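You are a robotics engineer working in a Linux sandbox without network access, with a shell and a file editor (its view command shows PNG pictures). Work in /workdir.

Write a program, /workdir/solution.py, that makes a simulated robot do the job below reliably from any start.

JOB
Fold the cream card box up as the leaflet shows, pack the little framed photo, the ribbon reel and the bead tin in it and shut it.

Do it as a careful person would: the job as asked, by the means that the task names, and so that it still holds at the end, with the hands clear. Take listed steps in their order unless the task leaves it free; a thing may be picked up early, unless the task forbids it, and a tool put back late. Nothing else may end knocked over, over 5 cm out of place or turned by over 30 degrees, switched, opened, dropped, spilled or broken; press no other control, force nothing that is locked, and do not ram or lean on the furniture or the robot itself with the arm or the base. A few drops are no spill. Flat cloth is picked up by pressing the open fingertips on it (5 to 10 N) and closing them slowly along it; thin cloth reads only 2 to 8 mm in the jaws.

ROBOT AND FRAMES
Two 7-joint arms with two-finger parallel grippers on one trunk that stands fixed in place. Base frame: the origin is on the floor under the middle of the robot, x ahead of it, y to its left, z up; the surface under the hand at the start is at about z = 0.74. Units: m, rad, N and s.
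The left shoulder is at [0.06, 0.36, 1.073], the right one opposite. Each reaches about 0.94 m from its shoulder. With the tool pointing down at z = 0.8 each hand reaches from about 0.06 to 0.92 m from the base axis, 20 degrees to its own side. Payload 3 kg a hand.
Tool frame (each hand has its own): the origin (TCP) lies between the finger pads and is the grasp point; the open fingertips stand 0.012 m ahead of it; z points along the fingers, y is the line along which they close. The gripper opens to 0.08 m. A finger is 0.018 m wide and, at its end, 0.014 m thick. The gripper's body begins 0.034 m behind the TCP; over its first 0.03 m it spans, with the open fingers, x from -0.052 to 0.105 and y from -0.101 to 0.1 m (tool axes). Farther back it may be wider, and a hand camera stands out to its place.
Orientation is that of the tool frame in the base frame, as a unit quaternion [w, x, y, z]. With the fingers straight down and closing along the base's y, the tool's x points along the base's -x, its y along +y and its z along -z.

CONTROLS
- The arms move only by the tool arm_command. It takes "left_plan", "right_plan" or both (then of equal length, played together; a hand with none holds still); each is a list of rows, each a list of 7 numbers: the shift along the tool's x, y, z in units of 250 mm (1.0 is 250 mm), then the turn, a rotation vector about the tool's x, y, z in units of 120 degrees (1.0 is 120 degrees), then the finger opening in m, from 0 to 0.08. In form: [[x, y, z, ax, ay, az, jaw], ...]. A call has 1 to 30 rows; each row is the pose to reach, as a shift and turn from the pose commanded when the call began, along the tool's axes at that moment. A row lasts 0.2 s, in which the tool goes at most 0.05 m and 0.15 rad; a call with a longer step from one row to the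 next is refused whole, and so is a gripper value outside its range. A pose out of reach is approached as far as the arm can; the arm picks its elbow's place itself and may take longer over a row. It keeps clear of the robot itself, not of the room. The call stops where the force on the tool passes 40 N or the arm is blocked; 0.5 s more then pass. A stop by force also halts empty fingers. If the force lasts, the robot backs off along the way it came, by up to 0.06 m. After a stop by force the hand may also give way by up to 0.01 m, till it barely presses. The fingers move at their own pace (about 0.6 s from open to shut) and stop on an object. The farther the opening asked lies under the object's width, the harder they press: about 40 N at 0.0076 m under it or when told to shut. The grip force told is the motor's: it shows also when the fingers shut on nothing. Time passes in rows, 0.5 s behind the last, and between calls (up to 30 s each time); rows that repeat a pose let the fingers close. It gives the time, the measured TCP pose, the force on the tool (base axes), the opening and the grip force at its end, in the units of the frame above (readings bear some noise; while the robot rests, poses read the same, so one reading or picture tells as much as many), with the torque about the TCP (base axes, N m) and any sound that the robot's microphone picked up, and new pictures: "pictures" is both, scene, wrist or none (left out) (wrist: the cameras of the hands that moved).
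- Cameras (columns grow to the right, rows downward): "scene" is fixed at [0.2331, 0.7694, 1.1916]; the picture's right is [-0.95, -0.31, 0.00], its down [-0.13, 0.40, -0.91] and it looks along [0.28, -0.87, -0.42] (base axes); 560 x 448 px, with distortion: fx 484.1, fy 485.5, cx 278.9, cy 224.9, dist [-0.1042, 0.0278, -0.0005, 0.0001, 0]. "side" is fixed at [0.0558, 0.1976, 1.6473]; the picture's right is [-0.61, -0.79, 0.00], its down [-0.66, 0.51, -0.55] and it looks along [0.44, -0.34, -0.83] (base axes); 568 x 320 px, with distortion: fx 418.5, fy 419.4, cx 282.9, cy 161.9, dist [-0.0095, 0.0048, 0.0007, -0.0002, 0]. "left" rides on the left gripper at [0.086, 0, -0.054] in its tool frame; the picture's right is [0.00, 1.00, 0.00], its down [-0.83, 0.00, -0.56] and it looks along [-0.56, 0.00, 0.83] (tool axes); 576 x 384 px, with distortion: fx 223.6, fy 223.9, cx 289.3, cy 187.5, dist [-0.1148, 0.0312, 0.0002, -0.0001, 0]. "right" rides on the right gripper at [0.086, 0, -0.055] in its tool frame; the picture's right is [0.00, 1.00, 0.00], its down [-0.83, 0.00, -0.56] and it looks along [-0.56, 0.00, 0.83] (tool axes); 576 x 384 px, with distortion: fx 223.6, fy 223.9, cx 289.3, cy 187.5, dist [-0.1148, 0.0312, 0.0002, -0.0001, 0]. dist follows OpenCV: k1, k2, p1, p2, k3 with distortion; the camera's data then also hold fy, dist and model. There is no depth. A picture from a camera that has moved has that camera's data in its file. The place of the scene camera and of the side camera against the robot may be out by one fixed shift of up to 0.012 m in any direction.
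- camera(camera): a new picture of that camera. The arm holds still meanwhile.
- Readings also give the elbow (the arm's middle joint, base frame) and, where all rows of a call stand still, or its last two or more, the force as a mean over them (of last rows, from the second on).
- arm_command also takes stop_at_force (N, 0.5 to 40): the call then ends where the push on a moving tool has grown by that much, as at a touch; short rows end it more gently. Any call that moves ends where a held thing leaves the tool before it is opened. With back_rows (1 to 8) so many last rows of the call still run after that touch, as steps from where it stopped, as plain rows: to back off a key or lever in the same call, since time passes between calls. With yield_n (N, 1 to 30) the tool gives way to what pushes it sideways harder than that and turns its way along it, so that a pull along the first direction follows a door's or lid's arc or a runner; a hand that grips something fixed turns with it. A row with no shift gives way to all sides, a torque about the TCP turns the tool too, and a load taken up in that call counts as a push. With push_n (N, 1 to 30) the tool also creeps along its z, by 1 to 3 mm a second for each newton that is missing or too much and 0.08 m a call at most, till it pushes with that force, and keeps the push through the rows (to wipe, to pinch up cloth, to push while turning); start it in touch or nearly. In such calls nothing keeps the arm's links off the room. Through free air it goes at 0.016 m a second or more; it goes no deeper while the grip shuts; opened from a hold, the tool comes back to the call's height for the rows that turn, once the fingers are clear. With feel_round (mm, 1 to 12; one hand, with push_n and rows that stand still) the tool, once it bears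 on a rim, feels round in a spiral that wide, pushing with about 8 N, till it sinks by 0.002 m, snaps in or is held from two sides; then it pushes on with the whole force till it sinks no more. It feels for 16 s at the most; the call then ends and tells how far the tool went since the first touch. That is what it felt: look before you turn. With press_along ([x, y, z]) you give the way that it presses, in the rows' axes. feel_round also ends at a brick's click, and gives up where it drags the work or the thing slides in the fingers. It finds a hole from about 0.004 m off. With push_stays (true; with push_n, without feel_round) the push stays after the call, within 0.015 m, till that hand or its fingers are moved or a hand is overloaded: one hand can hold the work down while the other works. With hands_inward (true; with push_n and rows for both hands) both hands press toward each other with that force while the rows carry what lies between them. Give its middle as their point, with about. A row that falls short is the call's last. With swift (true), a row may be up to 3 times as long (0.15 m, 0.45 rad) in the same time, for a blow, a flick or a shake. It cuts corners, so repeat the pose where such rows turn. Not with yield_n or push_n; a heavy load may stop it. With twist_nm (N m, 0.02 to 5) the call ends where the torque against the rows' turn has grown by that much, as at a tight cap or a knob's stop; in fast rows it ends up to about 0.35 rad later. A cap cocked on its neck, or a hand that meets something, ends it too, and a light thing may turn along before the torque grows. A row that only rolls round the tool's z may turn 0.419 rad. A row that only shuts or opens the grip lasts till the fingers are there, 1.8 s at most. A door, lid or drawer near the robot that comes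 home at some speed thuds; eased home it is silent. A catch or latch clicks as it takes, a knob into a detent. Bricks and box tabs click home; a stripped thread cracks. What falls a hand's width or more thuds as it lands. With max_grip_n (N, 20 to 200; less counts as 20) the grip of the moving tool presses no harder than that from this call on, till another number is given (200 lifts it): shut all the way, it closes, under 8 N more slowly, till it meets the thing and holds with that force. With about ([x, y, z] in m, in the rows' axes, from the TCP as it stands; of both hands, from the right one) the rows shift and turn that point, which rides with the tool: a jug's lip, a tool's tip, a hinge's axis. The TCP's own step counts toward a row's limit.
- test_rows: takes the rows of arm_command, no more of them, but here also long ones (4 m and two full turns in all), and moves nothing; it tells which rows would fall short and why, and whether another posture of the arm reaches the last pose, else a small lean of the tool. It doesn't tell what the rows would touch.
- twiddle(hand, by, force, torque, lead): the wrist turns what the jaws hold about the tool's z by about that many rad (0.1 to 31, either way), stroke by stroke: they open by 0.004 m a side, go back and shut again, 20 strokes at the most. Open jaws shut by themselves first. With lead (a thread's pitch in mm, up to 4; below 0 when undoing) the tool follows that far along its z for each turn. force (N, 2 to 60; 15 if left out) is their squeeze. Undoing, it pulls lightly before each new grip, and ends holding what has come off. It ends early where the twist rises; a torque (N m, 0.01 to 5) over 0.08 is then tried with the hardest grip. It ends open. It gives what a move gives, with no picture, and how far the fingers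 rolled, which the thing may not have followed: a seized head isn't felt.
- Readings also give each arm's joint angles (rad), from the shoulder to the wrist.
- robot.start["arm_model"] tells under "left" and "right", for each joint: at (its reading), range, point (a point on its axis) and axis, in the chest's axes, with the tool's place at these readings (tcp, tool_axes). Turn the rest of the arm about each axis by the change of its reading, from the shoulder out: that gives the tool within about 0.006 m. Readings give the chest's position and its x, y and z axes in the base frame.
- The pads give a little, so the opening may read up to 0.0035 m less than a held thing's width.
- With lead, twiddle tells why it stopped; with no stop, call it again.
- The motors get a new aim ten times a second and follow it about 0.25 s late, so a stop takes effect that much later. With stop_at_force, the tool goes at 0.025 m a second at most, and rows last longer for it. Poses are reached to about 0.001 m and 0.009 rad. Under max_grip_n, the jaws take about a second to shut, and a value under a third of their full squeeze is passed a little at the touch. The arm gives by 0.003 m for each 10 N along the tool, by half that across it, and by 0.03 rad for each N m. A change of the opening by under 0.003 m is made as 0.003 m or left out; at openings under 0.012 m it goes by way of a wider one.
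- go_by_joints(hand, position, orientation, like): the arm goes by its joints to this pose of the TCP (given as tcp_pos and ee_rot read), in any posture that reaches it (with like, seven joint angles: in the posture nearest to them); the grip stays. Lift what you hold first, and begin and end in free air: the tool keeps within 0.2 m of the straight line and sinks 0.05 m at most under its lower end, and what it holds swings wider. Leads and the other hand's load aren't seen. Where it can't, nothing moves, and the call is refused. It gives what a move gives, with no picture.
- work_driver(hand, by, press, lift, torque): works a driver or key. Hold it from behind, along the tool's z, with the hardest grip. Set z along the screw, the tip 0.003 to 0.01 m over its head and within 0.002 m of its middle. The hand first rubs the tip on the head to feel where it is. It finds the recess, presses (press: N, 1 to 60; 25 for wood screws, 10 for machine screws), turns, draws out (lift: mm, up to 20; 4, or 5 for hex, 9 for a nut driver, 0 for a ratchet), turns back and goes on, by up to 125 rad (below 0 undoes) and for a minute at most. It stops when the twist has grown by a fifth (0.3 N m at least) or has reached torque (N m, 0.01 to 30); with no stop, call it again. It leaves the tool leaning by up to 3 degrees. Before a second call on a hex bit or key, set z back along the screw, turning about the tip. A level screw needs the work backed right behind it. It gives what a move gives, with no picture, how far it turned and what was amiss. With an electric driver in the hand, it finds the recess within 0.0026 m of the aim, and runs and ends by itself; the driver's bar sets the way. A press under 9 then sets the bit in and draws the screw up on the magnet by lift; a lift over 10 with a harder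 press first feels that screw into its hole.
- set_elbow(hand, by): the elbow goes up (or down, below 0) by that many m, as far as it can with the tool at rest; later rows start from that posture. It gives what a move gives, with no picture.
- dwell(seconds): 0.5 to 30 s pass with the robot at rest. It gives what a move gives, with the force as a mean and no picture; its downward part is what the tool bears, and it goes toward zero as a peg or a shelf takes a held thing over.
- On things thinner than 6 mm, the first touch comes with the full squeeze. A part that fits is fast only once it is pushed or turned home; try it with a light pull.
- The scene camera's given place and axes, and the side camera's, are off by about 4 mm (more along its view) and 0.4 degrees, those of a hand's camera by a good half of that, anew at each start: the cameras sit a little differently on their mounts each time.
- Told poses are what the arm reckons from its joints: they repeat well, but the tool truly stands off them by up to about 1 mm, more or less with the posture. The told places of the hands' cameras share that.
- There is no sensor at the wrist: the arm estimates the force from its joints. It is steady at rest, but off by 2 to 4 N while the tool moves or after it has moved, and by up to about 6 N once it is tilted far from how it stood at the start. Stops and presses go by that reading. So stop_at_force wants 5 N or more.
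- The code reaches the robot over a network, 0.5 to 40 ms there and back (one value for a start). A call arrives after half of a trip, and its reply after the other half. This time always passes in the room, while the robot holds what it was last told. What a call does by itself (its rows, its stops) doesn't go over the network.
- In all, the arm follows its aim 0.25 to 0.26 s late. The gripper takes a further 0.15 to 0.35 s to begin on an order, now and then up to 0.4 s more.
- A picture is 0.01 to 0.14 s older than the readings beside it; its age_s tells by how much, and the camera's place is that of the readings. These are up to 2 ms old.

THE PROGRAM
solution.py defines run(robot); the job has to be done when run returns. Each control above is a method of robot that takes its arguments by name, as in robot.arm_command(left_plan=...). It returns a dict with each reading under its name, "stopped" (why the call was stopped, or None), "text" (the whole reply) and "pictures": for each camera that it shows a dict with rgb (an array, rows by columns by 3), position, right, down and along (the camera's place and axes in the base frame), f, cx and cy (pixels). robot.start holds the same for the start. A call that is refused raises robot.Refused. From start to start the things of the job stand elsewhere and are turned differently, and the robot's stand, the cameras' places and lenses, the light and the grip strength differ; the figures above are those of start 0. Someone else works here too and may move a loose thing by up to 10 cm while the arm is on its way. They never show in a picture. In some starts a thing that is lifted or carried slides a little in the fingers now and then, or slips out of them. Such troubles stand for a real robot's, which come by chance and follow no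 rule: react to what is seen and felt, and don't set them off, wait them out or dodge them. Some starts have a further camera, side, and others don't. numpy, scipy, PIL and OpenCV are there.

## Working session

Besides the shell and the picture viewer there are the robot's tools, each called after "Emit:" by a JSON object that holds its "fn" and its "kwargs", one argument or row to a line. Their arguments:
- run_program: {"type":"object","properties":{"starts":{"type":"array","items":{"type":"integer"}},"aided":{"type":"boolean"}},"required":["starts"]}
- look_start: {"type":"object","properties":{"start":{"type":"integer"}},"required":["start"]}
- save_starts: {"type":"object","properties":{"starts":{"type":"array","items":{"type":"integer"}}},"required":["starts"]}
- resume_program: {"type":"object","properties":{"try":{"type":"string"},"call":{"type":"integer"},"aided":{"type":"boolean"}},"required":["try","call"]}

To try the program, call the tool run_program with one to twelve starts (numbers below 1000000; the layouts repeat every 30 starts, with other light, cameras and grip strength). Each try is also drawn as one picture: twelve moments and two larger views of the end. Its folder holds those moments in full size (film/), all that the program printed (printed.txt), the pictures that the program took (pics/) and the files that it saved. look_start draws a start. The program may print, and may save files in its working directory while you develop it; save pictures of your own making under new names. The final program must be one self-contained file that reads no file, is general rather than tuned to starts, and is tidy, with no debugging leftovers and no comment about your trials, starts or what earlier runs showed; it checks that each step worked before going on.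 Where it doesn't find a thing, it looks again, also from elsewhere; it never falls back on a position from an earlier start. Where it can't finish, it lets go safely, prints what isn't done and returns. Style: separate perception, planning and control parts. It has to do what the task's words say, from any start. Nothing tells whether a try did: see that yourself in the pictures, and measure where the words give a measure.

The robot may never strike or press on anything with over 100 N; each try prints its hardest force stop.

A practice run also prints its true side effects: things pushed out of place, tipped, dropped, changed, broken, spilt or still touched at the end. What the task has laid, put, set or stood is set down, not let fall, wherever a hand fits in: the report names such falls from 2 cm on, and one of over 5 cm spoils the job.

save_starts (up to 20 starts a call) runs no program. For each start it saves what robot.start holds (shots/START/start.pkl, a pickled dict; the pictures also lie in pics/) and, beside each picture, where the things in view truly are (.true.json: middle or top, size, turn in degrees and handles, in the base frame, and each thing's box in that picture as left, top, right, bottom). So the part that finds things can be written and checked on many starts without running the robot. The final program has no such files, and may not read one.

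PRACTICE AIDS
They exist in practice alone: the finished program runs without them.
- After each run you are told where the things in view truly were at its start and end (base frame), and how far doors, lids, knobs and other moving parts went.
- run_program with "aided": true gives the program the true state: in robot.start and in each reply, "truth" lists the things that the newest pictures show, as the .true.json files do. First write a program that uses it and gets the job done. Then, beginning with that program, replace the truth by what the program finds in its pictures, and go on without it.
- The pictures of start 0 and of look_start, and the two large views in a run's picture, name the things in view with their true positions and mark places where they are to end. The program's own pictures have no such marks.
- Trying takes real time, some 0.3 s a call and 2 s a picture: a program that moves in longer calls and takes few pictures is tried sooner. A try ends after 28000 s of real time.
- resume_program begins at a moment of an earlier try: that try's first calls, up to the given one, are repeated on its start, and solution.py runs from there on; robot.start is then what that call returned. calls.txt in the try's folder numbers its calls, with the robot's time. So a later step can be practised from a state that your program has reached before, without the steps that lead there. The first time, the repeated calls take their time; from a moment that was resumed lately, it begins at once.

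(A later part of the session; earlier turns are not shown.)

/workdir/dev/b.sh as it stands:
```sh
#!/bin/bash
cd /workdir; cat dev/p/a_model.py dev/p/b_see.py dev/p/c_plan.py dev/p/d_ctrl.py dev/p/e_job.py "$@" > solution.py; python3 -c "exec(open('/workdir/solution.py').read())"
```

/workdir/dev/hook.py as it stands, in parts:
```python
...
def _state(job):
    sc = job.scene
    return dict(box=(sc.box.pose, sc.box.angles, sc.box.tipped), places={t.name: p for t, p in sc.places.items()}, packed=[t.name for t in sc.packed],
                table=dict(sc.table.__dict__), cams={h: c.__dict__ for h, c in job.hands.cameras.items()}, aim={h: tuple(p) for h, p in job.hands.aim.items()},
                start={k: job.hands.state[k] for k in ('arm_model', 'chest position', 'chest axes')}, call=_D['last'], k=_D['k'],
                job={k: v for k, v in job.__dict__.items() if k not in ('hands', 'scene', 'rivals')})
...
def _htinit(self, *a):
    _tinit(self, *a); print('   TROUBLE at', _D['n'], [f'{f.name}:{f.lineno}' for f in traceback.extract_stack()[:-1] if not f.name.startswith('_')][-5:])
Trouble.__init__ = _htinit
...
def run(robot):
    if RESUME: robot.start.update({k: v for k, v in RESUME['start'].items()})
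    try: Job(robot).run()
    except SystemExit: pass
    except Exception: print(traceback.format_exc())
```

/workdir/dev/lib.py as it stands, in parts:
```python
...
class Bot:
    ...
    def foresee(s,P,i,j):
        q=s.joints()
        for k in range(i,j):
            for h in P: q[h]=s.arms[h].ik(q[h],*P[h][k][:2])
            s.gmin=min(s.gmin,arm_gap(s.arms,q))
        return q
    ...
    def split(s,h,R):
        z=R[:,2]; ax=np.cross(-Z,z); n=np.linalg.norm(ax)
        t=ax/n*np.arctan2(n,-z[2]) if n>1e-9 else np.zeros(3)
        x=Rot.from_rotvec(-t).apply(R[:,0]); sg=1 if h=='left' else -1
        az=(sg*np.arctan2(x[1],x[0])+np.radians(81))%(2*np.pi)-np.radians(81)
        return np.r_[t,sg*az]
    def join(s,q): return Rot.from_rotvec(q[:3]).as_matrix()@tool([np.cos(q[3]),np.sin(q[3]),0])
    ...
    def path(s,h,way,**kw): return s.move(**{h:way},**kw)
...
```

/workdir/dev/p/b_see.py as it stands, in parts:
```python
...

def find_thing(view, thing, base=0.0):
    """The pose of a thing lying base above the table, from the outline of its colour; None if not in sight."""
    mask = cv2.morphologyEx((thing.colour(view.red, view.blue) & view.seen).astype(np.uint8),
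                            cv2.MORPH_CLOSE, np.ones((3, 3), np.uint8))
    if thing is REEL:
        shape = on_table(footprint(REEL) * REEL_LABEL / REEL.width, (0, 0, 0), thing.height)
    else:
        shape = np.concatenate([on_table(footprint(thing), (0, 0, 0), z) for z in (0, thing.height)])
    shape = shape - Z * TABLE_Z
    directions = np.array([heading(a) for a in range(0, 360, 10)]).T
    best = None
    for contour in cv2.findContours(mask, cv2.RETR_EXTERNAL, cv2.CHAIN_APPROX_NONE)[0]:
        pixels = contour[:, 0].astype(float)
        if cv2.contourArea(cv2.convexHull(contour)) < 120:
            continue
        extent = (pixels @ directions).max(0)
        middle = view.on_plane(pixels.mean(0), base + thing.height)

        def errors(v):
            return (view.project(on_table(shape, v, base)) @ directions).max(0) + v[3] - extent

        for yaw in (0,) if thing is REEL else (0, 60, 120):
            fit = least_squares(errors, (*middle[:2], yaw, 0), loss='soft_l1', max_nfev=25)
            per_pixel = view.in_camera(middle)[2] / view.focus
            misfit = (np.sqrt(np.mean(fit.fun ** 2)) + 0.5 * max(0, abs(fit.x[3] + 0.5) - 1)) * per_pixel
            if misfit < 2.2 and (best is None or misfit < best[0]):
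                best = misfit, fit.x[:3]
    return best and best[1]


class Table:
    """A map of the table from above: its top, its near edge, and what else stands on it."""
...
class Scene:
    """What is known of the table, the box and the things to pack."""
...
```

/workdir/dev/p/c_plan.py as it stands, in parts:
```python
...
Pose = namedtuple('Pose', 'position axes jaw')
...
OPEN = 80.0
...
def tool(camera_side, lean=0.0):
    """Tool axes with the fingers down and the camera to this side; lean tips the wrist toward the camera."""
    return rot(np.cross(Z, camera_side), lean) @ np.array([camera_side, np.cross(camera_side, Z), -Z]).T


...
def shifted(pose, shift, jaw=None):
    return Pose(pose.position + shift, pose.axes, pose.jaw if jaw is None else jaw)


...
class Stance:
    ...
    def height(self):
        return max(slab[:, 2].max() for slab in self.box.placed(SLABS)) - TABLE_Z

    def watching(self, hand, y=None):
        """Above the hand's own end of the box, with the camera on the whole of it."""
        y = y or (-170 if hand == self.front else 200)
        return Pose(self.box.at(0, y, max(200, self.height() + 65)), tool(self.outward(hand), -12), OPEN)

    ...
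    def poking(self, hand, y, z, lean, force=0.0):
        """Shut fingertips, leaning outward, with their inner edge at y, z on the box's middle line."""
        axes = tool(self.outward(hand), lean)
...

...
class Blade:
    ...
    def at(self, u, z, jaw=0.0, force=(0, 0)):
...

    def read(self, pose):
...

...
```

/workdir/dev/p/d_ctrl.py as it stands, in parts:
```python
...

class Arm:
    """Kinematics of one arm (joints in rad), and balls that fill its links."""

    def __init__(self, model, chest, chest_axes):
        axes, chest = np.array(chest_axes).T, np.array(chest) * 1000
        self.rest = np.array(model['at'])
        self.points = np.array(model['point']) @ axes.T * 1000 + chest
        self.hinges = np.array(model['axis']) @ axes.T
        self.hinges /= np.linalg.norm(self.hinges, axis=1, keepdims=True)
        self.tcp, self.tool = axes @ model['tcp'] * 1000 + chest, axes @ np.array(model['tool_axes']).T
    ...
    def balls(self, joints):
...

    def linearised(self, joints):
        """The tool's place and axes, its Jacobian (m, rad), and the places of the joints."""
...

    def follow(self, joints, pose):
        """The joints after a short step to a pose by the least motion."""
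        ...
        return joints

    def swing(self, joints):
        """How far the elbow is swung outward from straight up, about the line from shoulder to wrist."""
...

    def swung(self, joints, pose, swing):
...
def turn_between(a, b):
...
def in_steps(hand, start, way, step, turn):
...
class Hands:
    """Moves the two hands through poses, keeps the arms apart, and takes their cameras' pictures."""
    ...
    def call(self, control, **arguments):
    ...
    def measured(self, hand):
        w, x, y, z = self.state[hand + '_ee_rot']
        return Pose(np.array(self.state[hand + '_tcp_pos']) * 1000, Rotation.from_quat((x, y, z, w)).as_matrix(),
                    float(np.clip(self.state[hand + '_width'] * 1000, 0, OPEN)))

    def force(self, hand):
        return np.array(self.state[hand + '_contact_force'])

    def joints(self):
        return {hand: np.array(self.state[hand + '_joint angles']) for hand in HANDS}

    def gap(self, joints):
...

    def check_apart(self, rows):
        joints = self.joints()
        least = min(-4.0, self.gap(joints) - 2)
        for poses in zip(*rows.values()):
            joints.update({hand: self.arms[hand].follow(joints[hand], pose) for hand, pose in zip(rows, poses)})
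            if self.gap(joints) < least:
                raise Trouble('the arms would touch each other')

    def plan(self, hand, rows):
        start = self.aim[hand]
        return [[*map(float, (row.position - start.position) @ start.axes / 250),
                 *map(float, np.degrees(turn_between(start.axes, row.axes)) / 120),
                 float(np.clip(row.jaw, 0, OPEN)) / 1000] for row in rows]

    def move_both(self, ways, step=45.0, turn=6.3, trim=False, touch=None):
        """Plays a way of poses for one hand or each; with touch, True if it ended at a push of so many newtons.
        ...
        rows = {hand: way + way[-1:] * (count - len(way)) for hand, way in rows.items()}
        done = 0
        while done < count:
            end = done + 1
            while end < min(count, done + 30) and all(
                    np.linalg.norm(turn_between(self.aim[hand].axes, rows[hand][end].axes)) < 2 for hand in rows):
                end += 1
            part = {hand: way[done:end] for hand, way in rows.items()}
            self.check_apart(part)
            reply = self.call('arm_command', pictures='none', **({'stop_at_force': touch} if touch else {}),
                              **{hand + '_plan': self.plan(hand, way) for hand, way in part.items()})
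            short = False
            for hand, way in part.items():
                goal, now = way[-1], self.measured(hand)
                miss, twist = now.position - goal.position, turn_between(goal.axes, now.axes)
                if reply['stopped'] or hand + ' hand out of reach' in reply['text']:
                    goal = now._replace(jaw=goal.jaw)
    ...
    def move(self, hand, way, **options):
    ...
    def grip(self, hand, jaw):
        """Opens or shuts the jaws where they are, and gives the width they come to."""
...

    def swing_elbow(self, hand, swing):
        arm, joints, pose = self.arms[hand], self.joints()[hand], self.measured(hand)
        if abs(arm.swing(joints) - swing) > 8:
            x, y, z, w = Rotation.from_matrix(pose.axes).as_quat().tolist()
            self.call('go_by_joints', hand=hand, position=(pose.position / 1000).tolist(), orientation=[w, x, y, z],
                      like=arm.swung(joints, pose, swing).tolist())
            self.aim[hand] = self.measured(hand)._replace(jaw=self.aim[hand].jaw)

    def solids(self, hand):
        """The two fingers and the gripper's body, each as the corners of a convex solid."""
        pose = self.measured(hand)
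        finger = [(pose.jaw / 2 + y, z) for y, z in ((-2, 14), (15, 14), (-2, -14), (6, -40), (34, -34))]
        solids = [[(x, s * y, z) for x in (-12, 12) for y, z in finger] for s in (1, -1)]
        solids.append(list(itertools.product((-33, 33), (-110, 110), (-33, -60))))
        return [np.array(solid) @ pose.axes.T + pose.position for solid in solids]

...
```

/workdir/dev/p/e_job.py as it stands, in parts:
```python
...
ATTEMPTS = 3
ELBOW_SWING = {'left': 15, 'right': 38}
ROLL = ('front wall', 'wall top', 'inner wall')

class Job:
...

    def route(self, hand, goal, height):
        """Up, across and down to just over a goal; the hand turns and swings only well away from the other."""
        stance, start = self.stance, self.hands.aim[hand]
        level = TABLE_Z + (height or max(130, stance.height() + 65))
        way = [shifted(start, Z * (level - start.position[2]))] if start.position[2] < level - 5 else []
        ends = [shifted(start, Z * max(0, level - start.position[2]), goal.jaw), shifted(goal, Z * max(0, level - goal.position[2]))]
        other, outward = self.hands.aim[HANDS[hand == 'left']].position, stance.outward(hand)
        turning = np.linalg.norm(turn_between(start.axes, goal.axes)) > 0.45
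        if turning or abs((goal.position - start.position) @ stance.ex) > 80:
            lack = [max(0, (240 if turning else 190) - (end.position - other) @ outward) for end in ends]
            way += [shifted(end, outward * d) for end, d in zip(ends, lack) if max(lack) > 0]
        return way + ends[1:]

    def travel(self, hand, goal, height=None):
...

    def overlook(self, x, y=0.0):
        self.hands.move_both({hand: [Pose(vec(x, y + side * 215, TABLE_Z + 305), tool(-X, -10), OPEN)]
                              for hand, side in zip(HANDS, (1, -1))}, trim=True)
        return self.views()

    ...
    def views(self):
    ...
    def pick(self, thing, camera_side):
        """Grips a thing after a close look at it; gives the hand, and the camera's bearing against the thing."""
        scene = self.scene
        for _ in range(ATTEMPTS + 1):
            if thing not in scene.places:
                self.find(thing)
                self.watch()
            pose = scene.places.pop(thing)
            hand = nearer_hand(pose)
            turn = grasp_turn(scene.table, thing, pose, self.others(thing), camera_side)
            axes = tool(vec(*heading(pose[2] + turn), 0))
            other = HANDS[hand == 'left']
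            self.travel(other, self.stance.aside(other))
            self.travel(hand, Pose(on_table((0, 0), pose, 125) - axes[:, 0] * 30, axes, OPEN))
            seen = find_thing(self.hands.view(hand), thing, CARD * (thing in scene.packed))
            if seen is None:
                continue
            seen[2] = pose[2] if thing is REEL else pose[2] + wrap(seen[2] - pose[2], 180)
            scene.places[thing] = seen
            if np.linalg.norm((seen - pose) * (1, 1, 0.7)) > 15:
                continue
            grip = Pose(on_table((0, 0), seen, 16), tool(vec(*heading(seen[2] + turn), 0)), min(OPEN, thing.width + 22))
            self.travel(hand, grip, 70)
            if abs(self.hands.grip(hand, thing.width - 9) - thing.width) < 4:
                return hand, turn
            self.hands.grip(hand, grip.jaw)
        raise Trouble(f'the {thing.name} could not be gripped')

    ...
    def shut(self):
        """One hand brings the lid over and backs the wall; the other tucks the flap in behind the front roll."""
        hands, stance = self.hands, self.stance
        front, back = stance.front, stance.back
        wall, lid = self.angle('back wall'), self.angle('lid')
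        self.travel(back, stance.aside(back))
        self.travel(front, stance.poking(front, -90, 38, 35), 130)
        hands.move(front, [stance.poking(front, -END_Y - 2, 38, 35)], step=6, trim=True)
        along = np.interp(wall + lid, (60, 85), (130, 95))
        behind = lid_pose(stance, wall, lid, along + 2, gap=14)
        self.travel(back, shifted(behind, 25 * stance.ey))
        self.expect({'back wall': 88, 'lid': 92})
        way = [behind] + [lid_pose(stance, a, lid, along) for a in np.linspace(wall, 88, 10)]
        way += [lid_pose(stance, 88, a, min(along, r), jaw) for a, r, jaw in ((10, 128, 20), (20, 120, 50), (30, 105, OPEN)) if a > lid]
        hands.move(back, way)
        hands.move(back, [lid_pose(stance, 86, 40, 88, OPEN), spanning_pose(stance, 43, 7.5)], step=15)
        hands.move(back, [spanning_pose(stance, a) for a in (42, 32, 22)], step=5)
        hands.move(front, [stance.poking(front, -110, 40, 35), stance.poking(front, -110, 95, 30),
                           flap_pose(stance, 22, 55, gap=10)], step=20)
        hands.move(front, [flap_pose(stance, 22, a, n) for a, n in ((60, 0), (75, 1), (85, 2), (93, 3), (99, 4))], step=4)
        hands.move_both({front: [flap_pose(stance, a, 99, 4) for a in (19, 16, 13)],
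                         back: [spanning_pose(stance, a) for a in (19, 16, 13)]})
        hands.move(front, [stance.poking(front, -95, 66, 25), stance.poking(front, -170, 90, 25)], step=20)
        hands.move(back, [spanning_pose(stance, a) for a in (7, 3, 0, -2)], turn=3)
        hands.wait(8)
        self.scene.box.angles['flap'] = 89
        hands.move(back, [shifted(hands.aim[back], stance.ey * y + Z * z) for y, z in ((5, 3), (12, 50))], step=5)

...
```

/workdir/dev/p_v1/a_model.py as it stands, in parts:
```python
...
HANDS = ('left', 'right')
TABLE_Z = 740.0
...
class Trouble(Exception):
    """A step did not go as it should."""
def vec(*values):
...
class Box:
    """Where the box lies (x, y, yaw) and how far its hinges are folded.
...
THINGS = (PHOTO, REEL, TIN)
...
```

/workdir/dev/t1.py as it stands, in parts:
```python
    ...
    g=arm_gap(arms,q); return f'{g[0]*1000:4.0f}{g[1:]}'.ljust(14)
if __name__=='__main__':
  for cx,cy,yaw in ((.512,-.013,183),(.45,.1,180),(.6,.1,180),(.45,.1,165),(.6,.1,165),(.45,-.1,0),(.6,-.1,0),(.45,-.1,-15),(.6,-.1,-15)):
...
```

```bash
cd /workdir; head -20 runs/064_start5/printed.txt; ls runs/064_start5; sed -n 1,6p runs/064_start5/calls.txt | cut -c1-300; sed -n 70,80p runs/064_start5/calls.txt | cut -c1-300; grep -n "def ear" -A42 dev/s2.py | head -90
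```

```text
[12 t=25 cpu=15] survey (102, 0.94) box=[511.5 -12.7 182.8] err=[-0.5  0.3 -0.2]
   edge 332.0 things {'photo': array([644.6, 228.9, 110.1]), ' reel': array([508.4, 234. ,  -2.6]), 'd tin': array([ 553.3, -364.9,    3.1])} cam [array([-0.3,  0.3,  0.3,  0.4, -1.2, -4.1,  0.3]), array([-0.3, -0.1,  0.2, -1.1, -2.6,  4.1,  0.3])]
== 1 fold the near side (call 10)
[25 t=52 cpu=16] inspect (199, 0.97) box=[511.8 -12.7 182.8] err=[-0.2  0.3 -0.2]
[29 t=61 cpu=17]   confirm (68, 1.0) box=[511.8 -13.3 182.9] err=[-0.2 -0.3 -0.1]
[42 t=97 cpu=19] inspect (184, 0.86) box=[512.4 -13.3 182.2] err=[-0.6 -0.3  0.2] Rs=87 RFe=0/-13 RBe=0/-13 GAP 10
== 2 fold the far side (call 40)
[54 t=120 cpu=21] inspect (189, 0.86) box=[492.1  39.1 179.7] err=[ 0.1  0.1 -0.3] Rs=87 RFe=0/-13 RBe=0/-13
[58 t=128 cpu=21]   confirm (63, 0.85) box=[491.8  38.6 179.6] err=[-0.2 -0.4 -0.4] Rs=87/87 RBe=0/-13
[71 t=164 cpu=24] inspect (188, 0.79) box=[488.6  39.  180.6] err=[-0.4  0.  -0.4] Rs=87 Ls=86 RFe=0/-13 LFe=0/-12 RBe=0/-13 GAP 10
== 3 fold the back ears (call 69)
[75 t=172 cpu=26]   confirm (120, 0.8) box=[488.3  40.  180.6] err=[-0.7  1.  -0.4] Rs=87/86 Ls=86/86 RFe=0/-13 LFe=0/-12
   ! 77 right hand out of reach, approached as far as the arm can: row 3 (row 3: joint 3 at its end (1 is at the shoulder); short by 0.007 m and 0.087 rad)
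   TROUBLE at 77 ['carry_out:1430', '<lambda>:1414', 'fold_ears:1266', 'move:966', 'move_both:961']
Trying to fold the back ears: a pose is out of reach.
[84 t=190 cpu=29] inspect (180, 0.8) box=[492.2  39.1 181.8] err=[-0.8  0.1 -0.2] Rs=87 Ls=86 RFe=0/-13 LFe=0/-12 RBe=-6/-6
[88 t=198 cpu=30]   confirm (128, 0.86) box=[492.3  39.7 181.8] err=[-0.7  0.7 -0.2] Rs=87/86 Ls=86/86 RFe=0/-13 LFe=0/-12 RBe=-6/-6
   ! 90 right hand out of reach, approached as far as the arm can: row 2 (row 2: joint 3 at its end (1 is at the shoulder); short by 0.005 m and 0.0 rad)
   TROUBLE at 90 ['carry_out:1430', '<lambda>:1414', 'fold_ears:1266', 'move:966', 'move_both:961']
Trying to fold the back ears: a pose is out of reach.
calls.txt
film
film.png
pics
printed.txt
solution.py
state1.pkl
state2.pkl
state3.pkl
1 1.6 s arm_command
2 1.6 s camera
3 1.9 s camera
4 12.3 s arm_command
5 12.3 s camera
6 12.3 s camera
70 164.2 s camera
71 164.2 s camera
72 169.5 s arm_command
73 171.0 s arm_command
74 171.9 s arm_command
75 171.9 s camera
76 177.8 s arm_command
77 179.0 s arm_command
78 181.5 s arm_command
79 184.1 s arm_command
80 187.2 s arm_command
82:    def ear(j,h,s,t,peak=158,r=38,verbose=False):
83-        b=j.b; j.upd()
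84-        H=V(s*87.5,t*73.2,0); ty=V(0,t,0); ns=V(-s,0,0)
85-        def A(a,gap=0,dz=0):
86-            c,sn=cs(a); d=ty*c+ns*sn; m=ty*sn-ns*c
87-            c2,s2=cs(np.clip(a,5,140)); cam=j.B@(ty*s2-ns*c2)
88-            R=rot(np.cross(Z,cam),np.interp(a,[90,140],[10,4]))@tool(cam)
89-            q=H+d*r+m*(1.5+gap)
90-            z=np.interp(a,[0,40,90,120,158],[8,9,15,11,7])+dz
91-            return (j.W(q[0],q[1],z)-R@V(-0.0087,0,0.012),R,0.0)
92-        j.travel(h,*A(0,gap=34))
93-        if verbose:
94-            for a in np.linspace(0,peak,9): b.path(h,[A(a-10),A(a)]); b.show(f'ear {a}',h)
95-        else: b.path(h,[A(0,gap=12)]+[A(a) for a in np.linspace(0,peak,15)]+[A(peak)]); b.show('ear',h)
96-        j.wait(8); b.show('held',h)
97-        p,R,_=A(peak)
98-        b.path(h,[(A(a)[0],R,0.0) for a in np.linspace(peak,55,6)]+[(A(55,dz=60)[0],R,0.0)]); b.show('ear off')
99-    def chain(j,phi,beta,d):
100-        """point on the inner wall's pushed face, d from its hinge (u outward from the front hinge)"""
101-        a=phi+beta
102-        return V(0,1.5)+45.1*D(phi)+6.7*D(phi+beta/2)+d*D(a)+1.5*D(a-90)
103-    def front(j):
104-        b=j.b; h=j.F; j.upd(); cam=-j.ey
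105-        du,z0=j.lift(h,(0,-125,0),(0,-1,0),j.near*j.ex,46.5); j.du,j.z0=du,z0
106-        P,uz=j.plane(h,(0,-76.6,0),(0,-1,0),j.near*j.ex)
107-        b.path(h,[P(70,62),P(112,55)]); b.show('off',h)
108-        P,uz=j.plane(h,(50*j.near,-76.6,0),(0,-1,0),cam)
109-        def C(phi,beta=30):
110-            if phi+beta<92: q=j.chain(phi,beta,46)-V(0,np.interp(phi,[35,58],[18,32]))
111-            else: q=j.chain(phi,beta,13)
112-            return P(q[0]+du,max(4,q[1]+z0))
113-        b.path(h,[P(108,50),P(108,12),P(106,5),C(0,22)]+[C(p) for p in range(0,36,7)]); b.show('c35',h)
114-        b.path(h,[C(p) for p in range(41,60,6)]); b.show('c59',h)
115-        b.path(h,[C(p) for p in range(66,95,7)]); b.show('c94',h)
116-        def G(beta):
117-            q=j.chain(92,beta,np.interp(beta,[30,70],[13,25])); return P(q[0]+du,q[1]+z0)
118-        b.path(h,[G(40),G(50),G(60)]); b.show('g60',h)
119-        j.wait(8); b.show('held',h)
120-        b.path(h,[G(40),P(30,75),P(55,75),P(60,120)]); b.show('rest',h)
121-    def lock(j,x,du=0,z0=0.7):
122-        b=j.b; h=j.F; j.upd(); cam=np.sign(x)*j.ex
123-        P,uz=j.plane(h,(x,-76.6,0),(0,-1,0),cam)
124-        def S(beta,d=39):
```

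View /workdir/runs/064_start5/film.png

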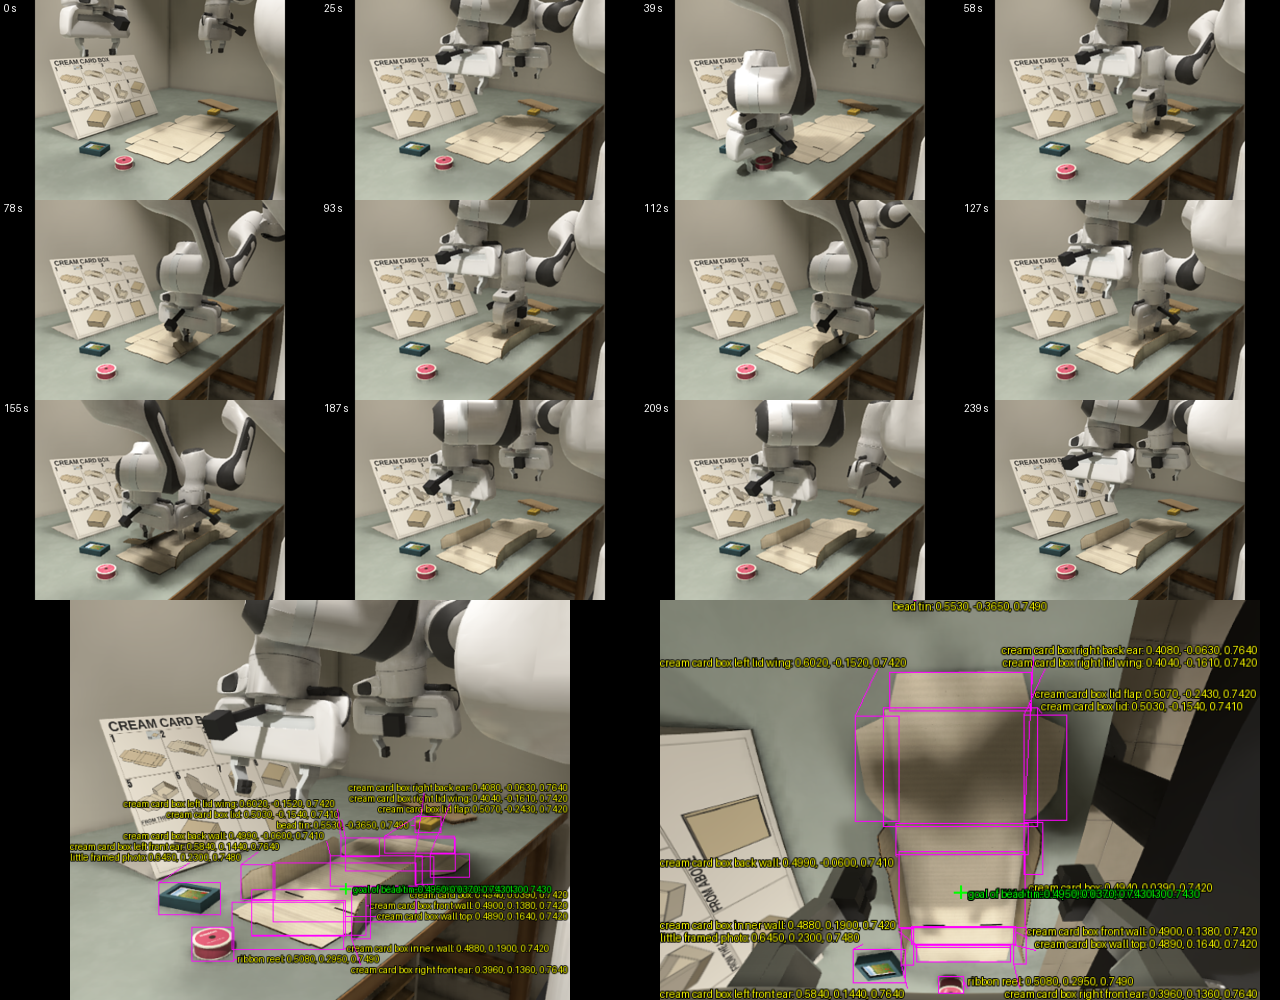

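```bash
cd /workdir; cat dev/common.py; cat dev/tm.py; grep -n "swing\|swivel" dev/s2.py dev/kin.py | head -20
```

```text
import json,glob,pickle,numpy as np,cv2
def truth(s):
    T={}
    for f in glob.glob(f'/workdir/shots/{s}/pics/*.true.json'):
        for t in json.load(open(f))['things']: T.setdefault(t['name'],t)
    return T
def loadpic(png):
    c=json.load(open(png[:-4]+'.json'))
    c={k:(np.array(v) if isinstance(v,list) else v) for k,v in c.items()}
    c['rgb']=cv2.imread(png)[:,:,::-1].copy()
    return c
def proj(c,P):
    d=P-c['position']; z=d@c['along']; x=d@c['right']/z; y=d@c['down']/z
    k1,k2,p1,p2,k3=c['dist']; r2=x*x+y*y; g=1+k1*r2+k2*r2*r2
    xd=x*g+2*p1*x*y+p2*(r2+2*x*x); yd=y*g+p1*(r2+2*y*y)+2*p2*x*y
    return np.stack([c['f']*xd+c['cx'],c['fy']*yd+c['cy']],-1)
import sys,time,pickle; sys.path.insert(0,'/workdir/dev')
sys.argv=sys.argv[:1]
src=open('/workdir/dev/tv.py').read(); exec(src[:src.index('tiles=[]')])
maps=[];out={}
for s in range(30):
    d=pickle.load(open(f'/workdir/shots/{s}/start.pkl','rb')); T=truth(s)
    V=[View(d['pictures'][h],Camera(),own(d,h)) for h in HANDS]+[View(d['pictures'][c],Camera()) for c in ('scene','side')]
    tb=T['cream card box']; box=Box((*np.array(tb['centre'][:2])*1000,tb['yaw']))
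    pl={th:vec(*np.array(T[th.name]['centre'][:2])*1000,T[th.name]['yaw']+(90 if th is TIN else 0)) for th in THINGS}
    tab=Table(V,box,pl); out[s]=(tab,box,pl)
    def foot(y):
        r=(abs(tab.points[...,1]-y)<35)&tab.tall&(tab.points[...,0]>tab.edge+200)
        return int(tab.points[...,0][r].min()-tab.edge) if r.any() else 999
    print(s,'edge',tab.edge,'box',int(box.pose[0]-tab.edge),'foot',[foot(y) for y in (240,180,120,60,0,-60,-120,-180,-240)])
    m=np.dstack([tab.tall*200,tab.top*120,tab.taken*120]).astype(np.uint8); m[tab.draw(box.placed(SLABS))]=220; maps.append(m.transpose(1,0,2)[::-1,::-1][:,40:-30])
pickle.dump({s:(t.__dict__,b.pose,{k.name:v for k,v in p.items()}) for s,(t,b,p) in out.items()},open('/workdir/out/maps.pkl','wb'))
cv2.imwrite('/workdir/out/m2.png',np.concatenate([np.concatenate(maps[i:i+6],1) for i in range(0,30,6)],0)[:,:,::-1])
dev/s2.py:237:    def home(j,h,swing=None):
dev/s2.py:239:        q=a.posture(p,R,(38 if h=='right' else 15) if swing is None else swing,b.joints()[h])
dev/s2.py:240:        r=j.r.go_by_joints(hand=h,position=list(p),orientation=R_quat(R),like=list(q)); b.note(r); b.n+=1; b.cmd[h]=list(b.meas(h)); print('  home',h,a.swivel(b.joints()[h]).round())
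dev/s2.py:241:    def sw(j): print('  swivel',[j.b.arms[h].swivel(j.b.joints()[h]).round() for h in ('left','right')])
dev/kin.py:32:def _swivel(s,q):
dev/kin.py:36:def _posture(s,p,R,swing,q):
dev/kin.py:40:        n=np.linalg.svd(np.r_[np.cross(a,c-o).T,a.T])[2][-1]; e=swing-s.swivel(q)
dev/kin.py:42:        q=s.ik(q+n*np.clip(e/((s.swivel(q+n*1e-3)-s.swivel(q))/1e-3),-.15,.15),p,R)
dev/kin.py:44:Arm.swivel=_swivel; Arm.posture=_posture
```

```bash
cd /workdir; cat > dev/sim.py <<'EOF'
"""kinematics-only stand-in: joint limits and arm gaps for all layouts"""
import sys,pickle,re; sys.path.insert(0,'/workdir/dev')
from common import truth
src=''.join(open(f'/workdir/dev/p/{n}.py').read() for n in 'a_model b_see c_plan d_ctrl e_job'.split())
src=re.sub(r"raise Trouble\('(the fingertips do not hold|the fingers missed|the inner wall did not|the arms would).*","pass",src)
src=re.sub(r"raise Trouble\(f'the \{thing.name\} slipped.*","pass",src)
src=src.replace("abs(self.hands.grip(hand, thing.width - 9) - thing.width) < 4","self.hands.grip(hand, thing.width - 9)")
exec(src)
np.set_printoptions(precision=2,suppress=True,linewidth=200)
MAPS=pickle.load(open('/workdir/out/maps.pkl','rb'))
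class Fake:
    class Refused(Exception): pass
    def __init__(s,d):
        s.start=d; s.arms={h:Arm(d['arm_model'][h],d['chest position'],d['chest axes']) for h in HANDS}
        s.q={h:np.array(d[h+'_joint angles']) for h in HANDS}; s.w={h:.08 for h in HANDS}; s.t=0; s.rng=np.array(d['arm_model']['left']['range']); s.reset()
    def reset(s): s.gap=(999,); s.lim=(9,); s.qs={h:[] for h in HANDS}; s.rate=(0,); s.low=999
    def pose(s,h): return s.arms[h].linearised(s.q[h])[:2]
    def reply(s):
        r={'text':'','stopped':None,'clock':s.t}
        for h in HANDS:
            p,R=s.pose(h); x,y,z,w=Rotation.from_matrix(R).as_quat()
            r.update({h+'_tcp_pos':p/1000,h+'_ee_rot':[w,x,y,z],h+'_width':s.w[h],h+'_contact_force':[0,0,0],h+'_joint angles':s.q[h]})
        return r
    def where(s):
        import traceback; return '/'.join(f'{f.name}' for f in traceback.extract_stack() if f.name not in('move','move_both','call','arm_command','note','where','<module>','<lambda>','run','one','carry_out','co','<listcomp>'))
    def note(s):
        L,R=(s.arms[h].balls(s.q[h]) for h in HANDS); d=np.linalg.norm(L[:,None]-R,axis=2)-s.arms['left'].radii[:,None]-s.arms['right'].radii
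        if d.min()<s.gap[0]: s.gap=(round(d.min()),s.where(),*map(int,np.unravel_index(d.argmin(),d.shape)))
        for h in HANDS:
            m=np.minimum(s.q[h]-s.rng[:,0],s.rng[:,1]-s.q[h]); s.qs[h].append(np.r_[s.q[h],s.arms[h].swing(s.q[h])])
            if m.min()<s.lim[0]: s.lim=(round(float(m.min()),2),h,int(m.argmin())+1,s.where())
    def arm_command(s,left_plan=None,right_plan=None,**k):
        P={h:(s.pose(h),p) for h,p in (('left',left_plan),('right',right_plan)) if p}
        for i in range(len(left_plan or right_plan)):
            for h,((p,R),rows) in P.items():
                r=np.array(rows[i]); q=s.arms[h].follow(s.q[h],Pose(p+R@r[:3]*250,R@Rotation.from_rotvec(np.radians(r[3:6]*120)).as_matrix(),0))
                prev=np.array(rows[i-1]) if i else np.zeros(7)
                assert np.linalg.norm(r[:3]-prev[:3])*250<=50.01,('step',s.where())
                assert (Rotation.from_rotvec(np.radians(prev[3:6]*120)).inv()*Rotation.from_rotvec(np.radians(r[3:6]*120))).magnitude()<=.1501,('turn',s.where())
                if abs(q-s.q[h]).max()>s.rate[0]: s.rate=(round(float(abs(q-s.q[h]).max()),2),h,s.where())
                s.q[h]=q; s.w[h]=r[6]
            s.t+=.2; s.note()
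        s.t+=.5; return s.reply()
    def dwell(s,seconds): s.t+=seconds; return s.reply()
    def go_by_joints(s,hand,position,orientation,like):
        q0=s.q[hand]
        for t in np.linspace(0,1,8): s.q[hand]=q0+(np.array(like)-q0)*t; s.note()
        s.t+=2; s.swings=getattr(s,'swings',0)+1; return s.reply()
def one(n,verbose=0,edge=None,ypos=None):
    d=pickle.load(open(f'/workdir/shots/{n}/start.pkl','rb')); rb=Fake(d); job=Job(rb); sc=job.scene
    td,pose,pl=MAPS[n]; tab=Table.__new__(Table); tab.__dict__.update(td); W={t:pl[t.name] for t in THINGS}
    Hands.view=lambda s,h:None
    Scene.find_blank=staticmethod(lambda v:Box(pose))
    def sv(s,views,box): s.box=box; s.table=tab; s.places=dict(W); return True
    Scene.survey=sv; Scene.follow_box=lambda *a,**k:True
    def ft(s,views):
        for t in THINGS:
            if t in s.places: W[t]=s.places[t]
            elif t in s.packed: W[t]=vec(*s.box.at(*t.seat,0)[:2],s.box.pose[2])
        s.places.update(W); return set(THINGS)
    Scene.follow_things=ft; globals()['find_thing']=lambda v,t,b=0:W[t].copy()
    out=[]
    def co(s,what,*a):
        rb.reset(); CO(s,what,*a)
        bad=[f'GAP{rb.gap}']*(rb.gap[0]<GAP)+[f'LIM{rb.lim}']*(rb.lim[0]<.15)+[f'RATE{rb.rate}']*(rb.rate[0]>.45)
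        if verbose or bad: out.append(f'   {what}: '+' '.join(bad))
        if verbose:
            for h in HANDS: out.append(f'       {h} {np.min(rb.qs[h],0)} {np.max(rb.qs[h],0)}')
    Job.carry_out=co; job.run()
    print(n,pose.round(),'->',sc.box.pose.round(),'edge',tab.edge,'t',round(rb.t),'swings',getattr(rb,'swings',0)); print('\n'.join(out)) if out else 0
CO=Job.carry_out; GAP=5
if __name__=='__main__':
    a=[x for x in sys.argv[1:] if x!='v']
    for n in (map(int,a) if a else range(30)): one(n,'v' in sys.argv)
EOF
time python3 dev/sim.py 5 v
```

```text
Traceback (most recent call last):
  File "/workdir/dev/sim.py", line 74, in <module>
    for n in (map(int,a) if a else range(30)): one(n,'v' in sys.argv)
                                               ~~~^^^^^^^^^^^^^^^^^^^
  File "/workdir/dev/sim.py", line 69, in one
    Job.carry_out=co; job.run()
                      ~~~~~~~^^
  File "<string>", line 1446, in run
  File "/workdir/dev/sim.py", line 64, in co
    rb.reset(); CO(s,what,*a)
                ~~^^^^^^^^^^^
  File "<string>", line 1429, in carry_out
  File "<string>", line 1192, in make_room
  File "<string>", line 733, in work_place
  File "<string>", line 701, in far_hand_room
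AttributeError: 'Table' object has no attribute 'room'

real	0m2.229s
user	0m1.176s
sys	0m1.132s
```

```bash
cd /workdir; sed -i 's/tab.__dict__.update(td); /tab.__dict__.update(td); tab.room=tab.distance(tab.tall); /' dev/sim.py; time python3 dev/sim.py 5 v
```

```text
The box is folded, packed and shut.
5 [ 512.  -13. -177.] -> [ 484.   40. -180.] edge 324.0 t 633 swings 17
   fold the near side: 
       left [-0.94  0.17  0.54  2.27 -1.07  0.35 -0.67  9.12] [-0.    0.66  1.48  2.66 -0.37  0.95  0.68 24.38]
       right [-1.67  0.62  1.07  2.15 -1.48  0.95 -1.93 36.15] [-0.66  1.18  1.68  2.39 -0.93  1.15 -0.61 57.53]
   fold the far side: RATE(0.83, 'left', 'inspect/watch/travel')
       left [ -1.33  -0.42  -1.43   1.78  -1.01   0.53  -1.42 -24.71] [ 1.82  0.97  1.73  2.49  0.32  0.94 -0.05 33.9 ]
       right [-1.67  0.44  0.64  2.19 -1.03  0.51 -1.02 22.75] [-0.13  0.83  1.7   2.43 -0.66  1.17  1.32 48.9 ]
   fold the back ears: RATE(0.61, 'right', 'fold_ears/travel')
       left [ 1.53 -0.65 -2.5   2.39 -1.1   0.42 -0.92  5.31] [ 2.71 -0.1  -1.14  2.53 -0.35  0.9  -0.41 22.5 ]
       right [-1.04  0.17  0.6   1.67 -1.55  0.28 -2.09  9.55] [-0.03  1.19  1.62  2.73 -0.5   1.22  1.93 52.77]
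   fold the front ears: LIM(0.14, 'left', 4, 'fold_ears/travel')
       left [ -1.01  -0.27  -1.42   1.82  -1.08  -0.23  -2.25 -11.73] [ 1.82  1.03  1.42  2.9  -0.21  1.1   1.16 42.44]
       right [-1.01  0.6   0.97  2.32 -1.39  0.74 -0.46 35.39] [-0.7   0.94  1.56  2.43 -0.88  1.14 -0.23 43.8 ]
   true the sides: LIM(-2.1, 'left', 1, 'inspect/watch/swing_elbow/go_by_joints') RATE(0.65, 'left', 'true_sides/travel')
       left [ 1.81 -0.77 -4.56  1.91 -0.72  0.28 -1.03 -2.97] [ 4.96  0.26 -1.4   2.67 -0.11  0.9  -0.29 22.2 ]
       right [-1.01  0.55  0.94  2.33 -1.36  0.7  -0.48 32.49] [-0.67  0.9   1.55  2.44 -0.84  1.11 -0.24 41.28]
   roll and lock the front wall: LIM(-5.24, 'left', 1, 'inspect/watch/swing_elbow/go_by_joints')
       left [ 4.96 -0.26 -7.71  2.4  -1.    0.17 -1.1  -6.84] [ 8.1   0.62 -4.56  2.65 -0.04  0.9   1.25 20.62]
       right [-1.01  0.54  1.04  2.05 -1.41  0.93 -1.84 31.66] [-0.5   1.17  1.55  2.35 -0.83  1.11 -0.49 55.32]
   fold the back wall: LIM(-6.39, 'left', 1, 'crease_back')
       left [ 7.99 -0.61 -8.67  2.05 -0.93  0.5  -0.84  8.35] [ 9.25 -0.14 -7.6   2.47 -0.36  0.9  -0.38 27.49]
       right [-1.39  0.41  0.89  2.34 -1.39  0.64 -0.66 24.17] [-0.74  0.86  1.72  2.51 -0.71  1.18 -0.3  38.13]
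   fold the wings of the lid: LIM(-5.44, 'left', 1, 'inspect/watch/travel') RATE(0.56, 'left', 'inspect/watch/travel')
       left [  7.68  -0.26  -7.83   1.84  -0.58   0.64  -1.25 -26.66] [ 8.3   0.91 -6.86  2.47  0.81  0.95 -0.76 15.18]
       right [-2.05  0.51  0.94  1.98 -1.73  0.43 -0.9  30.05] [-0.71  1.08  2.01  2.95 -0.8   1.19 -0.01 59.46]
   fold the flap of the lid: LIM(-8.34, 'left', 1, 'inspect/watch/swing_elbow/go_by_joints') RATE(0.73, 'right', 'inspect/watch/travel')
       left [  8.06  -0.97 -10.8    1.83  -0.94   0.71  -1.11  -7.39] [11.2   0.26 -7.66  2.49 -0.09  1.   -0.18 32.91]
       right [-2.   -0.29  0.48  2.34 -1.07  0.25 -0.9  -7.83] [-0.1   0.65  2.03  2.78  0.21  1.18  1.06 38.03]
   set the tray down: LIM(-8.26, 'left', 1, 'inspect/watch/swing_elbow/go_by_joints')
       left [ 10.7    0.31 -10.72   2.44  -0.79   0.93  -0.99  17.84] [ 11.12   0.66 -10.66   2.55  -0.6    0.98  -0.74  37.6 ]
       right [-1.03 -0.64 -1.49  1.83 -0.91  0.04 -0.96 -4.46] [ 2.08  0.9   1.59  2.41 -0.19  1.22  1.22 46.09]
   pack the little framed photo: LIM(-9.38, 'left', 1, 'pack/put')
       left [ 11.07   0.12 -11.99   1.88  -1.11   0.62  -0.78   7.03] [ 12.24   0.89 -10.66   2.44  -0.35   1.08   1.03  37.29]
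       right [ 1.43 -0.93 -1.49  2.33 -1.    1.17 -0.8  37.12] [ 2.07 -0.63 -1.34  2.52 -0.86  1.2  -0.47 53.98]
   pack the ribbon reel: LIM(-9.58, 'left', 1, 'pack/put/grip')
       left [ 10.97   0.27 -11.8    2.15  -1.13   0.49  -1.12  15.21] [ 12.44   0.79 -10.66   2.52  -0.5    1.01  -0.17  30.67]
       right [ 1.43 -0.92 -1.49  2.33 -1.    1.16 -0.8  36.17] [ 2.07 -0.61 -1.34  2.52 -0.85  1.19 -0.47 53.22]
   pack the bead tin: LIM(-8.32, 'left', 1, 'inspect/watch/travel')
       left [ 10.72   0.38 -10.76   2.43  -0.83   1.01  -0.96  21.75] [ 11.18   0.71 -10.69   2.55  -0.66   1.02  -0.7   40.81]
       right [ 1.47 -0.84 -2.51  2.02 -1.02  0.46 -0.47  6.43] [ 3.27 -0.11 -1.41  2.46 -0.18  1.36  2.97 49.83]
   shut the lid: LIM(-9.01, 'left', 1, 'shut')
       left [ 11.18   0.28 -11.66   2.43  -0.8    0.1   -1.    16.02] [ 11.87   0.94 -10.76   2.6   -0.6    1.02  -0.7   46.96]
       right [ 1.42 -1.14 -2.66  2.21 -1.   -0.05 -0.88  1.08] [ 3.3  -0.02 -1.34  2.63 -0.26  1.19  0.95 63.6 ]
real	0m12.155s
user	0m11.869s
sys	0m0.472s
```

```bash
cd /workdir; python3 - <<'EOF'
import re
p='dev/p/d_ctrl.py'; s=open(p).read()
s=s.replace('''class Arm:
    """Kinematics''','''ELBOW_SWING = {'left': 30, 'right': 38}
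EASY_JOINTS = vec(-0.9, 0.7, 1.3, 2.3, -1.0, 0.9, -0.7)


class Arm:
    """Kinematics''')
a=s.index("    def check_apart"); b=s.index("    def plan(")
s=s[:a]+'''    def foresee(self, rows):
        """The joints of both arms after each row."""
        joints, course = self.joints(), []
        for poses in zip(*rows.values()):
            joints = {**joints, **{hand: self.arms[hand].follow(joints[hand], pose) for hand, pose in zip(rows, poses)}}
            course.append(joints)
        return course

    def check_apart(self, course):
        if min(map(self.gap, course)) < min(-4.0, self.gap(self.joints()) - 2):
            raise Trouble('the arms would touch each other')

'''+s[b:]
s=s.replace("self.check_apart(part)","self.check_apart(self.foresee(part))")
a=s.index("    def swing_elbow"); b=s.index("    def solids(")
s=s[:a]+'''    def fly(self, hand, goal, swing=0.0):
        """Goes through free air by the joints, into the posture with the elbow swung outward."""
        arm, joints, now = self.arms[hand], EASY_JOINTS, self.joints()
        for pose in in_steps(hand, Pose(*arm.linearised(joints)[:2], 0), [goal], 120, 25):
            joints = arm.swung(arm.follow(joints, pose), pose, ELBOW_SWING[hand] + swing)
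        if abs(joints - now[hand]).max() < 0.15:
            return
        self.check_apart([{**now, hand: now[hand] + (joints - now[hand]) * t} for t in np.linspace(0.1, 1, 10)])
        x, y, z, w = Rotation.from_matrix(goal.axes).as_quat().tolist()
        reply = self.call('go_by_joints', hand=hand, position=(goal.position / 1000).tolist(), orientation=[w, x, y, z],
                          like=joints.tolist())
        self.aim[hand] = self.measured(hand)._replace(jaw=self.aim[hand].jaw)
        if reply['stopped']:
            raise Trouble(reply['stopped'])

'''+s[b:]
open(p,'w').write(s)
p='dev/p/e_job.py'; s=open(p).read()
s=s.replace("ELBOW_SWING = {'left': 15, 'right': 38}\n","")
a=s.index("    def route("); b=s.index("    def overlook(")
s=s[:a]+'''    def travel(self, hand, goal, height=None, swing=0.0):
        """Up, across and down to a goal; the hand turns only well away from the other one.

        With a height the hand keeps to it exactly; otherwise it flies well above the box."""
        hands, stance = self.hands, self.stance
        start, other, outward = hands.aim[hand], hands.aim[HANDS[hand == 'left']].position, stance.outward(hand)
        level = TABLE_Z + (height or max(135, stance.height() + 70))
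        rise, over = (shifted(pose, Z * max(0, level - pose.position[2])) for pose in (start, goal))
        turning = np.linalg.norm(turn_between(start.axes, goal.axes)) > 0.45
        apart = 240 if turning else 190 if abs((goal.position - start.position) @ stance.ex) > 80 else 0
        leave, arrive = (shifted(pose, outward * max(0, apart - (pose.position - other) @ outward) * (apart > 0))
                         for pose in (rise, over))
        way = [pose for last, pose in ((start, rise), (rise, leave)) if np.linalg.norm(pose.position - last.position) > 4]
        if not height:
            hands.move(hand, way)
            hands.fly(hand, arrive, swing)
            way = []
        way += [arrive, over] + [shifted(goal, Z * z) for z in (48, 36, 24, 13, 4) if z < (over.position - goal.position)[2]]
        hands.move(hand, way + [goal], trim=True)

    def watch(self):
        """Takes both hands up to their ends of the box, the outer one first."""
        stance = self.stance
        for hand in sorted(HANDS, key=lambda h: (self.hands.aim[h].position - stance.watching(h).position) @ stance.outward(h)):
            self.travel(hand, stance.watching(hand))

'''+s[b:]
s=s.replace('''        self.hands.move_both({hand: [Pose(vec(x, y + side * 215, TABLE_Z + 305), tool(-X, -10), OPEN)]
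                              for hand, side in zip(HANDS, (1, -1))}, trim=True)
        return self.views()''','''        goals = {hand: Pose(vec(x, y + side * 215, TABLE_Z + 305), tool(-X, -10), OPEN) for hand, side in zip(HANDS, (1, -1))}
        for hand in HANDS[::1 if y > 0 else -1]:
            self.hands.fly(hand, goals[hand])
        self.hands.move_both({hand: [goal] for hand, goal in goals.items()}, trim=True)
        return self.views()''')
s=s.replace("stance.poking(front, -90, 38, 35), 130)","stance.poking(front, -90, 38, 35))")
open(p,'w').write(s)
EOF
python3 dev/sim.py 5 v
```

```text
The box is folded, packed and shut.
5 [ 512.  -13. -177.] -> [ 484.   40. -180.] edge 324.0 t 701 swings 77
   fold the near side: 
       left [-1.25  0.43  0.81  2.25 -1.25  0.52 -0.48 23.82] [-0.2   0.77  1.48  2.62 -0.73  1.09  0.85 33.05]
       right [-1.71  0.65  0.85  2.17 -1.26  0.69 -2.07 36.44] [-0.47  0.93  1.68  2.4  -0.79  1.15 -0.6  39.26]
   fold the far side: 
       left [-1.23  0.47  0.73  1.78 -1.06  0.57 -0.72 25.09] [-0.06  0.97  1.65  2.43 -0.74  1.09 -0.02 34.17]
       right [-1.71  0.65  0.86  2.17 -1.26  0.69 -1.12 36.53] [-0.35  0.93  1.68  2.4  -0.79  1.17  1.43 39.34]
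   fold the back ears: 
       left [-1.23  0.47  0.81  2.37 -1.26  0.55 -0.64 26.3 ] [-0.61  0.76  1.65  2.51 -0.79  1.06 -0.33 31.39]
       right [-1.01  0.37  0.28  1.7  -1.7   0.33 -2.21  8.92] [ 0.32  1.06  1.57  2.66 -0.27  1.17  1.9  52.03]
   fold the front ears: 
       left [-1.34  0.26  0.14  1.84 -1.8   0.23 -2.37  3.93] [ 0.34  0.91  1.76  2.84 -0.1   1.06  1.89 42.65]
       right [-1.01  0.63  0.91  2.33 -1.33  0.67 -0.48 35.18] [-0.64  0.87  1.57  2.45 -0.92  1.17 -0.25 38.83]
   true the sides: 
       left [-1.23  0.44  0.74  1.89 -1.18  0.53 -0.64 25.3 ] [-0.23  0.86  1.65  2.61 -0.71  1.06  0.01 32.79]
       right [-1.01  0.63  0.91  2.33 -1.33  0.67 -0.48 35.18] [-0.64  0.87  1.57  2.45 -0.92  1.17 -0.25 38.83]
   roll and lock the front wall: 
       left [-1.23  0.48  0.82  2.36 -1.29  0.37 -0.58 26.1 ] [-0.44  0.8   1.65  2.6  -0.82  1.06  1.41 34.37]
       right [-1.01  0.65  0.84  2.07 -1.19  0.71 -1.97 36.92] [-0.32  0.96  1.57  2.34 -0.9   1.17 -0.43 39.29]
   fold the back wall: 
       left [-1.27  0.51  0.91  2.04 -1.09  0.61 -0.59 29.52] [-0.28  0.72  1.7   2.43 -0.66  1.08 -0.29 35.41]
       right [-1.4   0.59  0.89  2.33 -1.39  0.65 -0.66 34.16] [-0.75  0.86  1.74  2.51 -0.78  1.19 -0.3  38.61]
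   fold the wings of the lid: LIM(0.05, 'right', 4, 'fold_wings/fold_over/lift_edge/travel') RATE(0.78, 'right', 'fold_wings/fold_over/lift_edge/travel')
       left [-1.27  0.51  0.69  1.83 -0.94  0.71 -0.59 29.37] [ 0.15  0.97  1.7   2.43 -0.62  1.08 -0.18 32.97]
       right [-2.26  0.22  0.3   2.   -1.01 -0.17 -1.04  7.42] [ 0.01  0.96  2.33  2.98 -0.25  1.19 -0.44 42.45]
   fold the flap of the lid: RATE(0.63, 'right', 'inspect/watch/travel')
       left [-1.27  0.51  0.69  1.83 -0.94  0.71 -0.59 29.37] [ 0.15  0.97  1.7   2.43 -0.62  1.08 -0.18 32.97]
       right [-1.98  0.2   0.62  2.33 -1.18  0.32 -0.74 10.77] [-0.58  0.69  2.13  2.74 -0.41  1.19  1.14 38.23]
   set the tray down: 
       left [-1.96  0.51  1.7   2.41 -0.81  0.9  -1.08 29.68] [-1.27  0.55  1.95  2.57 -0.66  1.12 -0.59 30.53]
       right [-1.08  0.38  0.2   1.84 -0.91  0.01 -0.46  6.  ] [ 0.64  0.81  1.67  2.43  0.04  1.22  0.99 40.3 ]
   pack the little framed photo: 
       left [-1.33  0.51  0.73  1.86 -1.24  0.71 -0.61 29.68] [-0.43  1.    1.77  2.42 -0.61  1.12  1.13 45.66]
       right [-1.83  0.64  1.65  2.32 -0.87  0.98 -0.95 37.74] [-1.07  0.67  1.88  2.55 -0.78  1.22 -0.46 38.3 ]
   pack the ribbon reel: 
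       left [-1.61  0.42  0.77  2.15 -1.14  0.49 -1.11 23.76] [-0.13  0.8   1.82  2.52 -0.52  1.12 -0.17 30.94]
       right [-1.83  0.64  1.65  2.32 -0.87  0.98 -0.95 37.74] [-1.07  0.67  1.88  2.55 -0.78  1.22 -0.46 38.3 ]
   pack the bead tin: LIM(-0.96, 'right', 7, 'pack/put')
       left [-1.96  0.51  1.76  2.41 -0.78  0.9  -1.09 29.68] [-1.31  0.54  1.95  2.57 -0.65  1.12 -0.61 30.23]
       right [-1.62  0.47  0.78  2.01 -1.23  0.68 -0.46 27.05] [ 0.03  0.87  1.67  2.41 -0.6   1.22  3.03 38.03]
   shut the lid: 
       left [-1.44  0.37  0.85  2.41 -0.83  0.03 -1.66 20.94] [-0.47  0.78  1.77  2.64  0.19  1.12 -0.58 36.83]
       right [-1.83  0.28  0.05  2.23 -0.92 -0.05 -0.95  0.85] [ 0.63  1.01  1.88  2.63  0.56  1.22  0.53 52.34]
```

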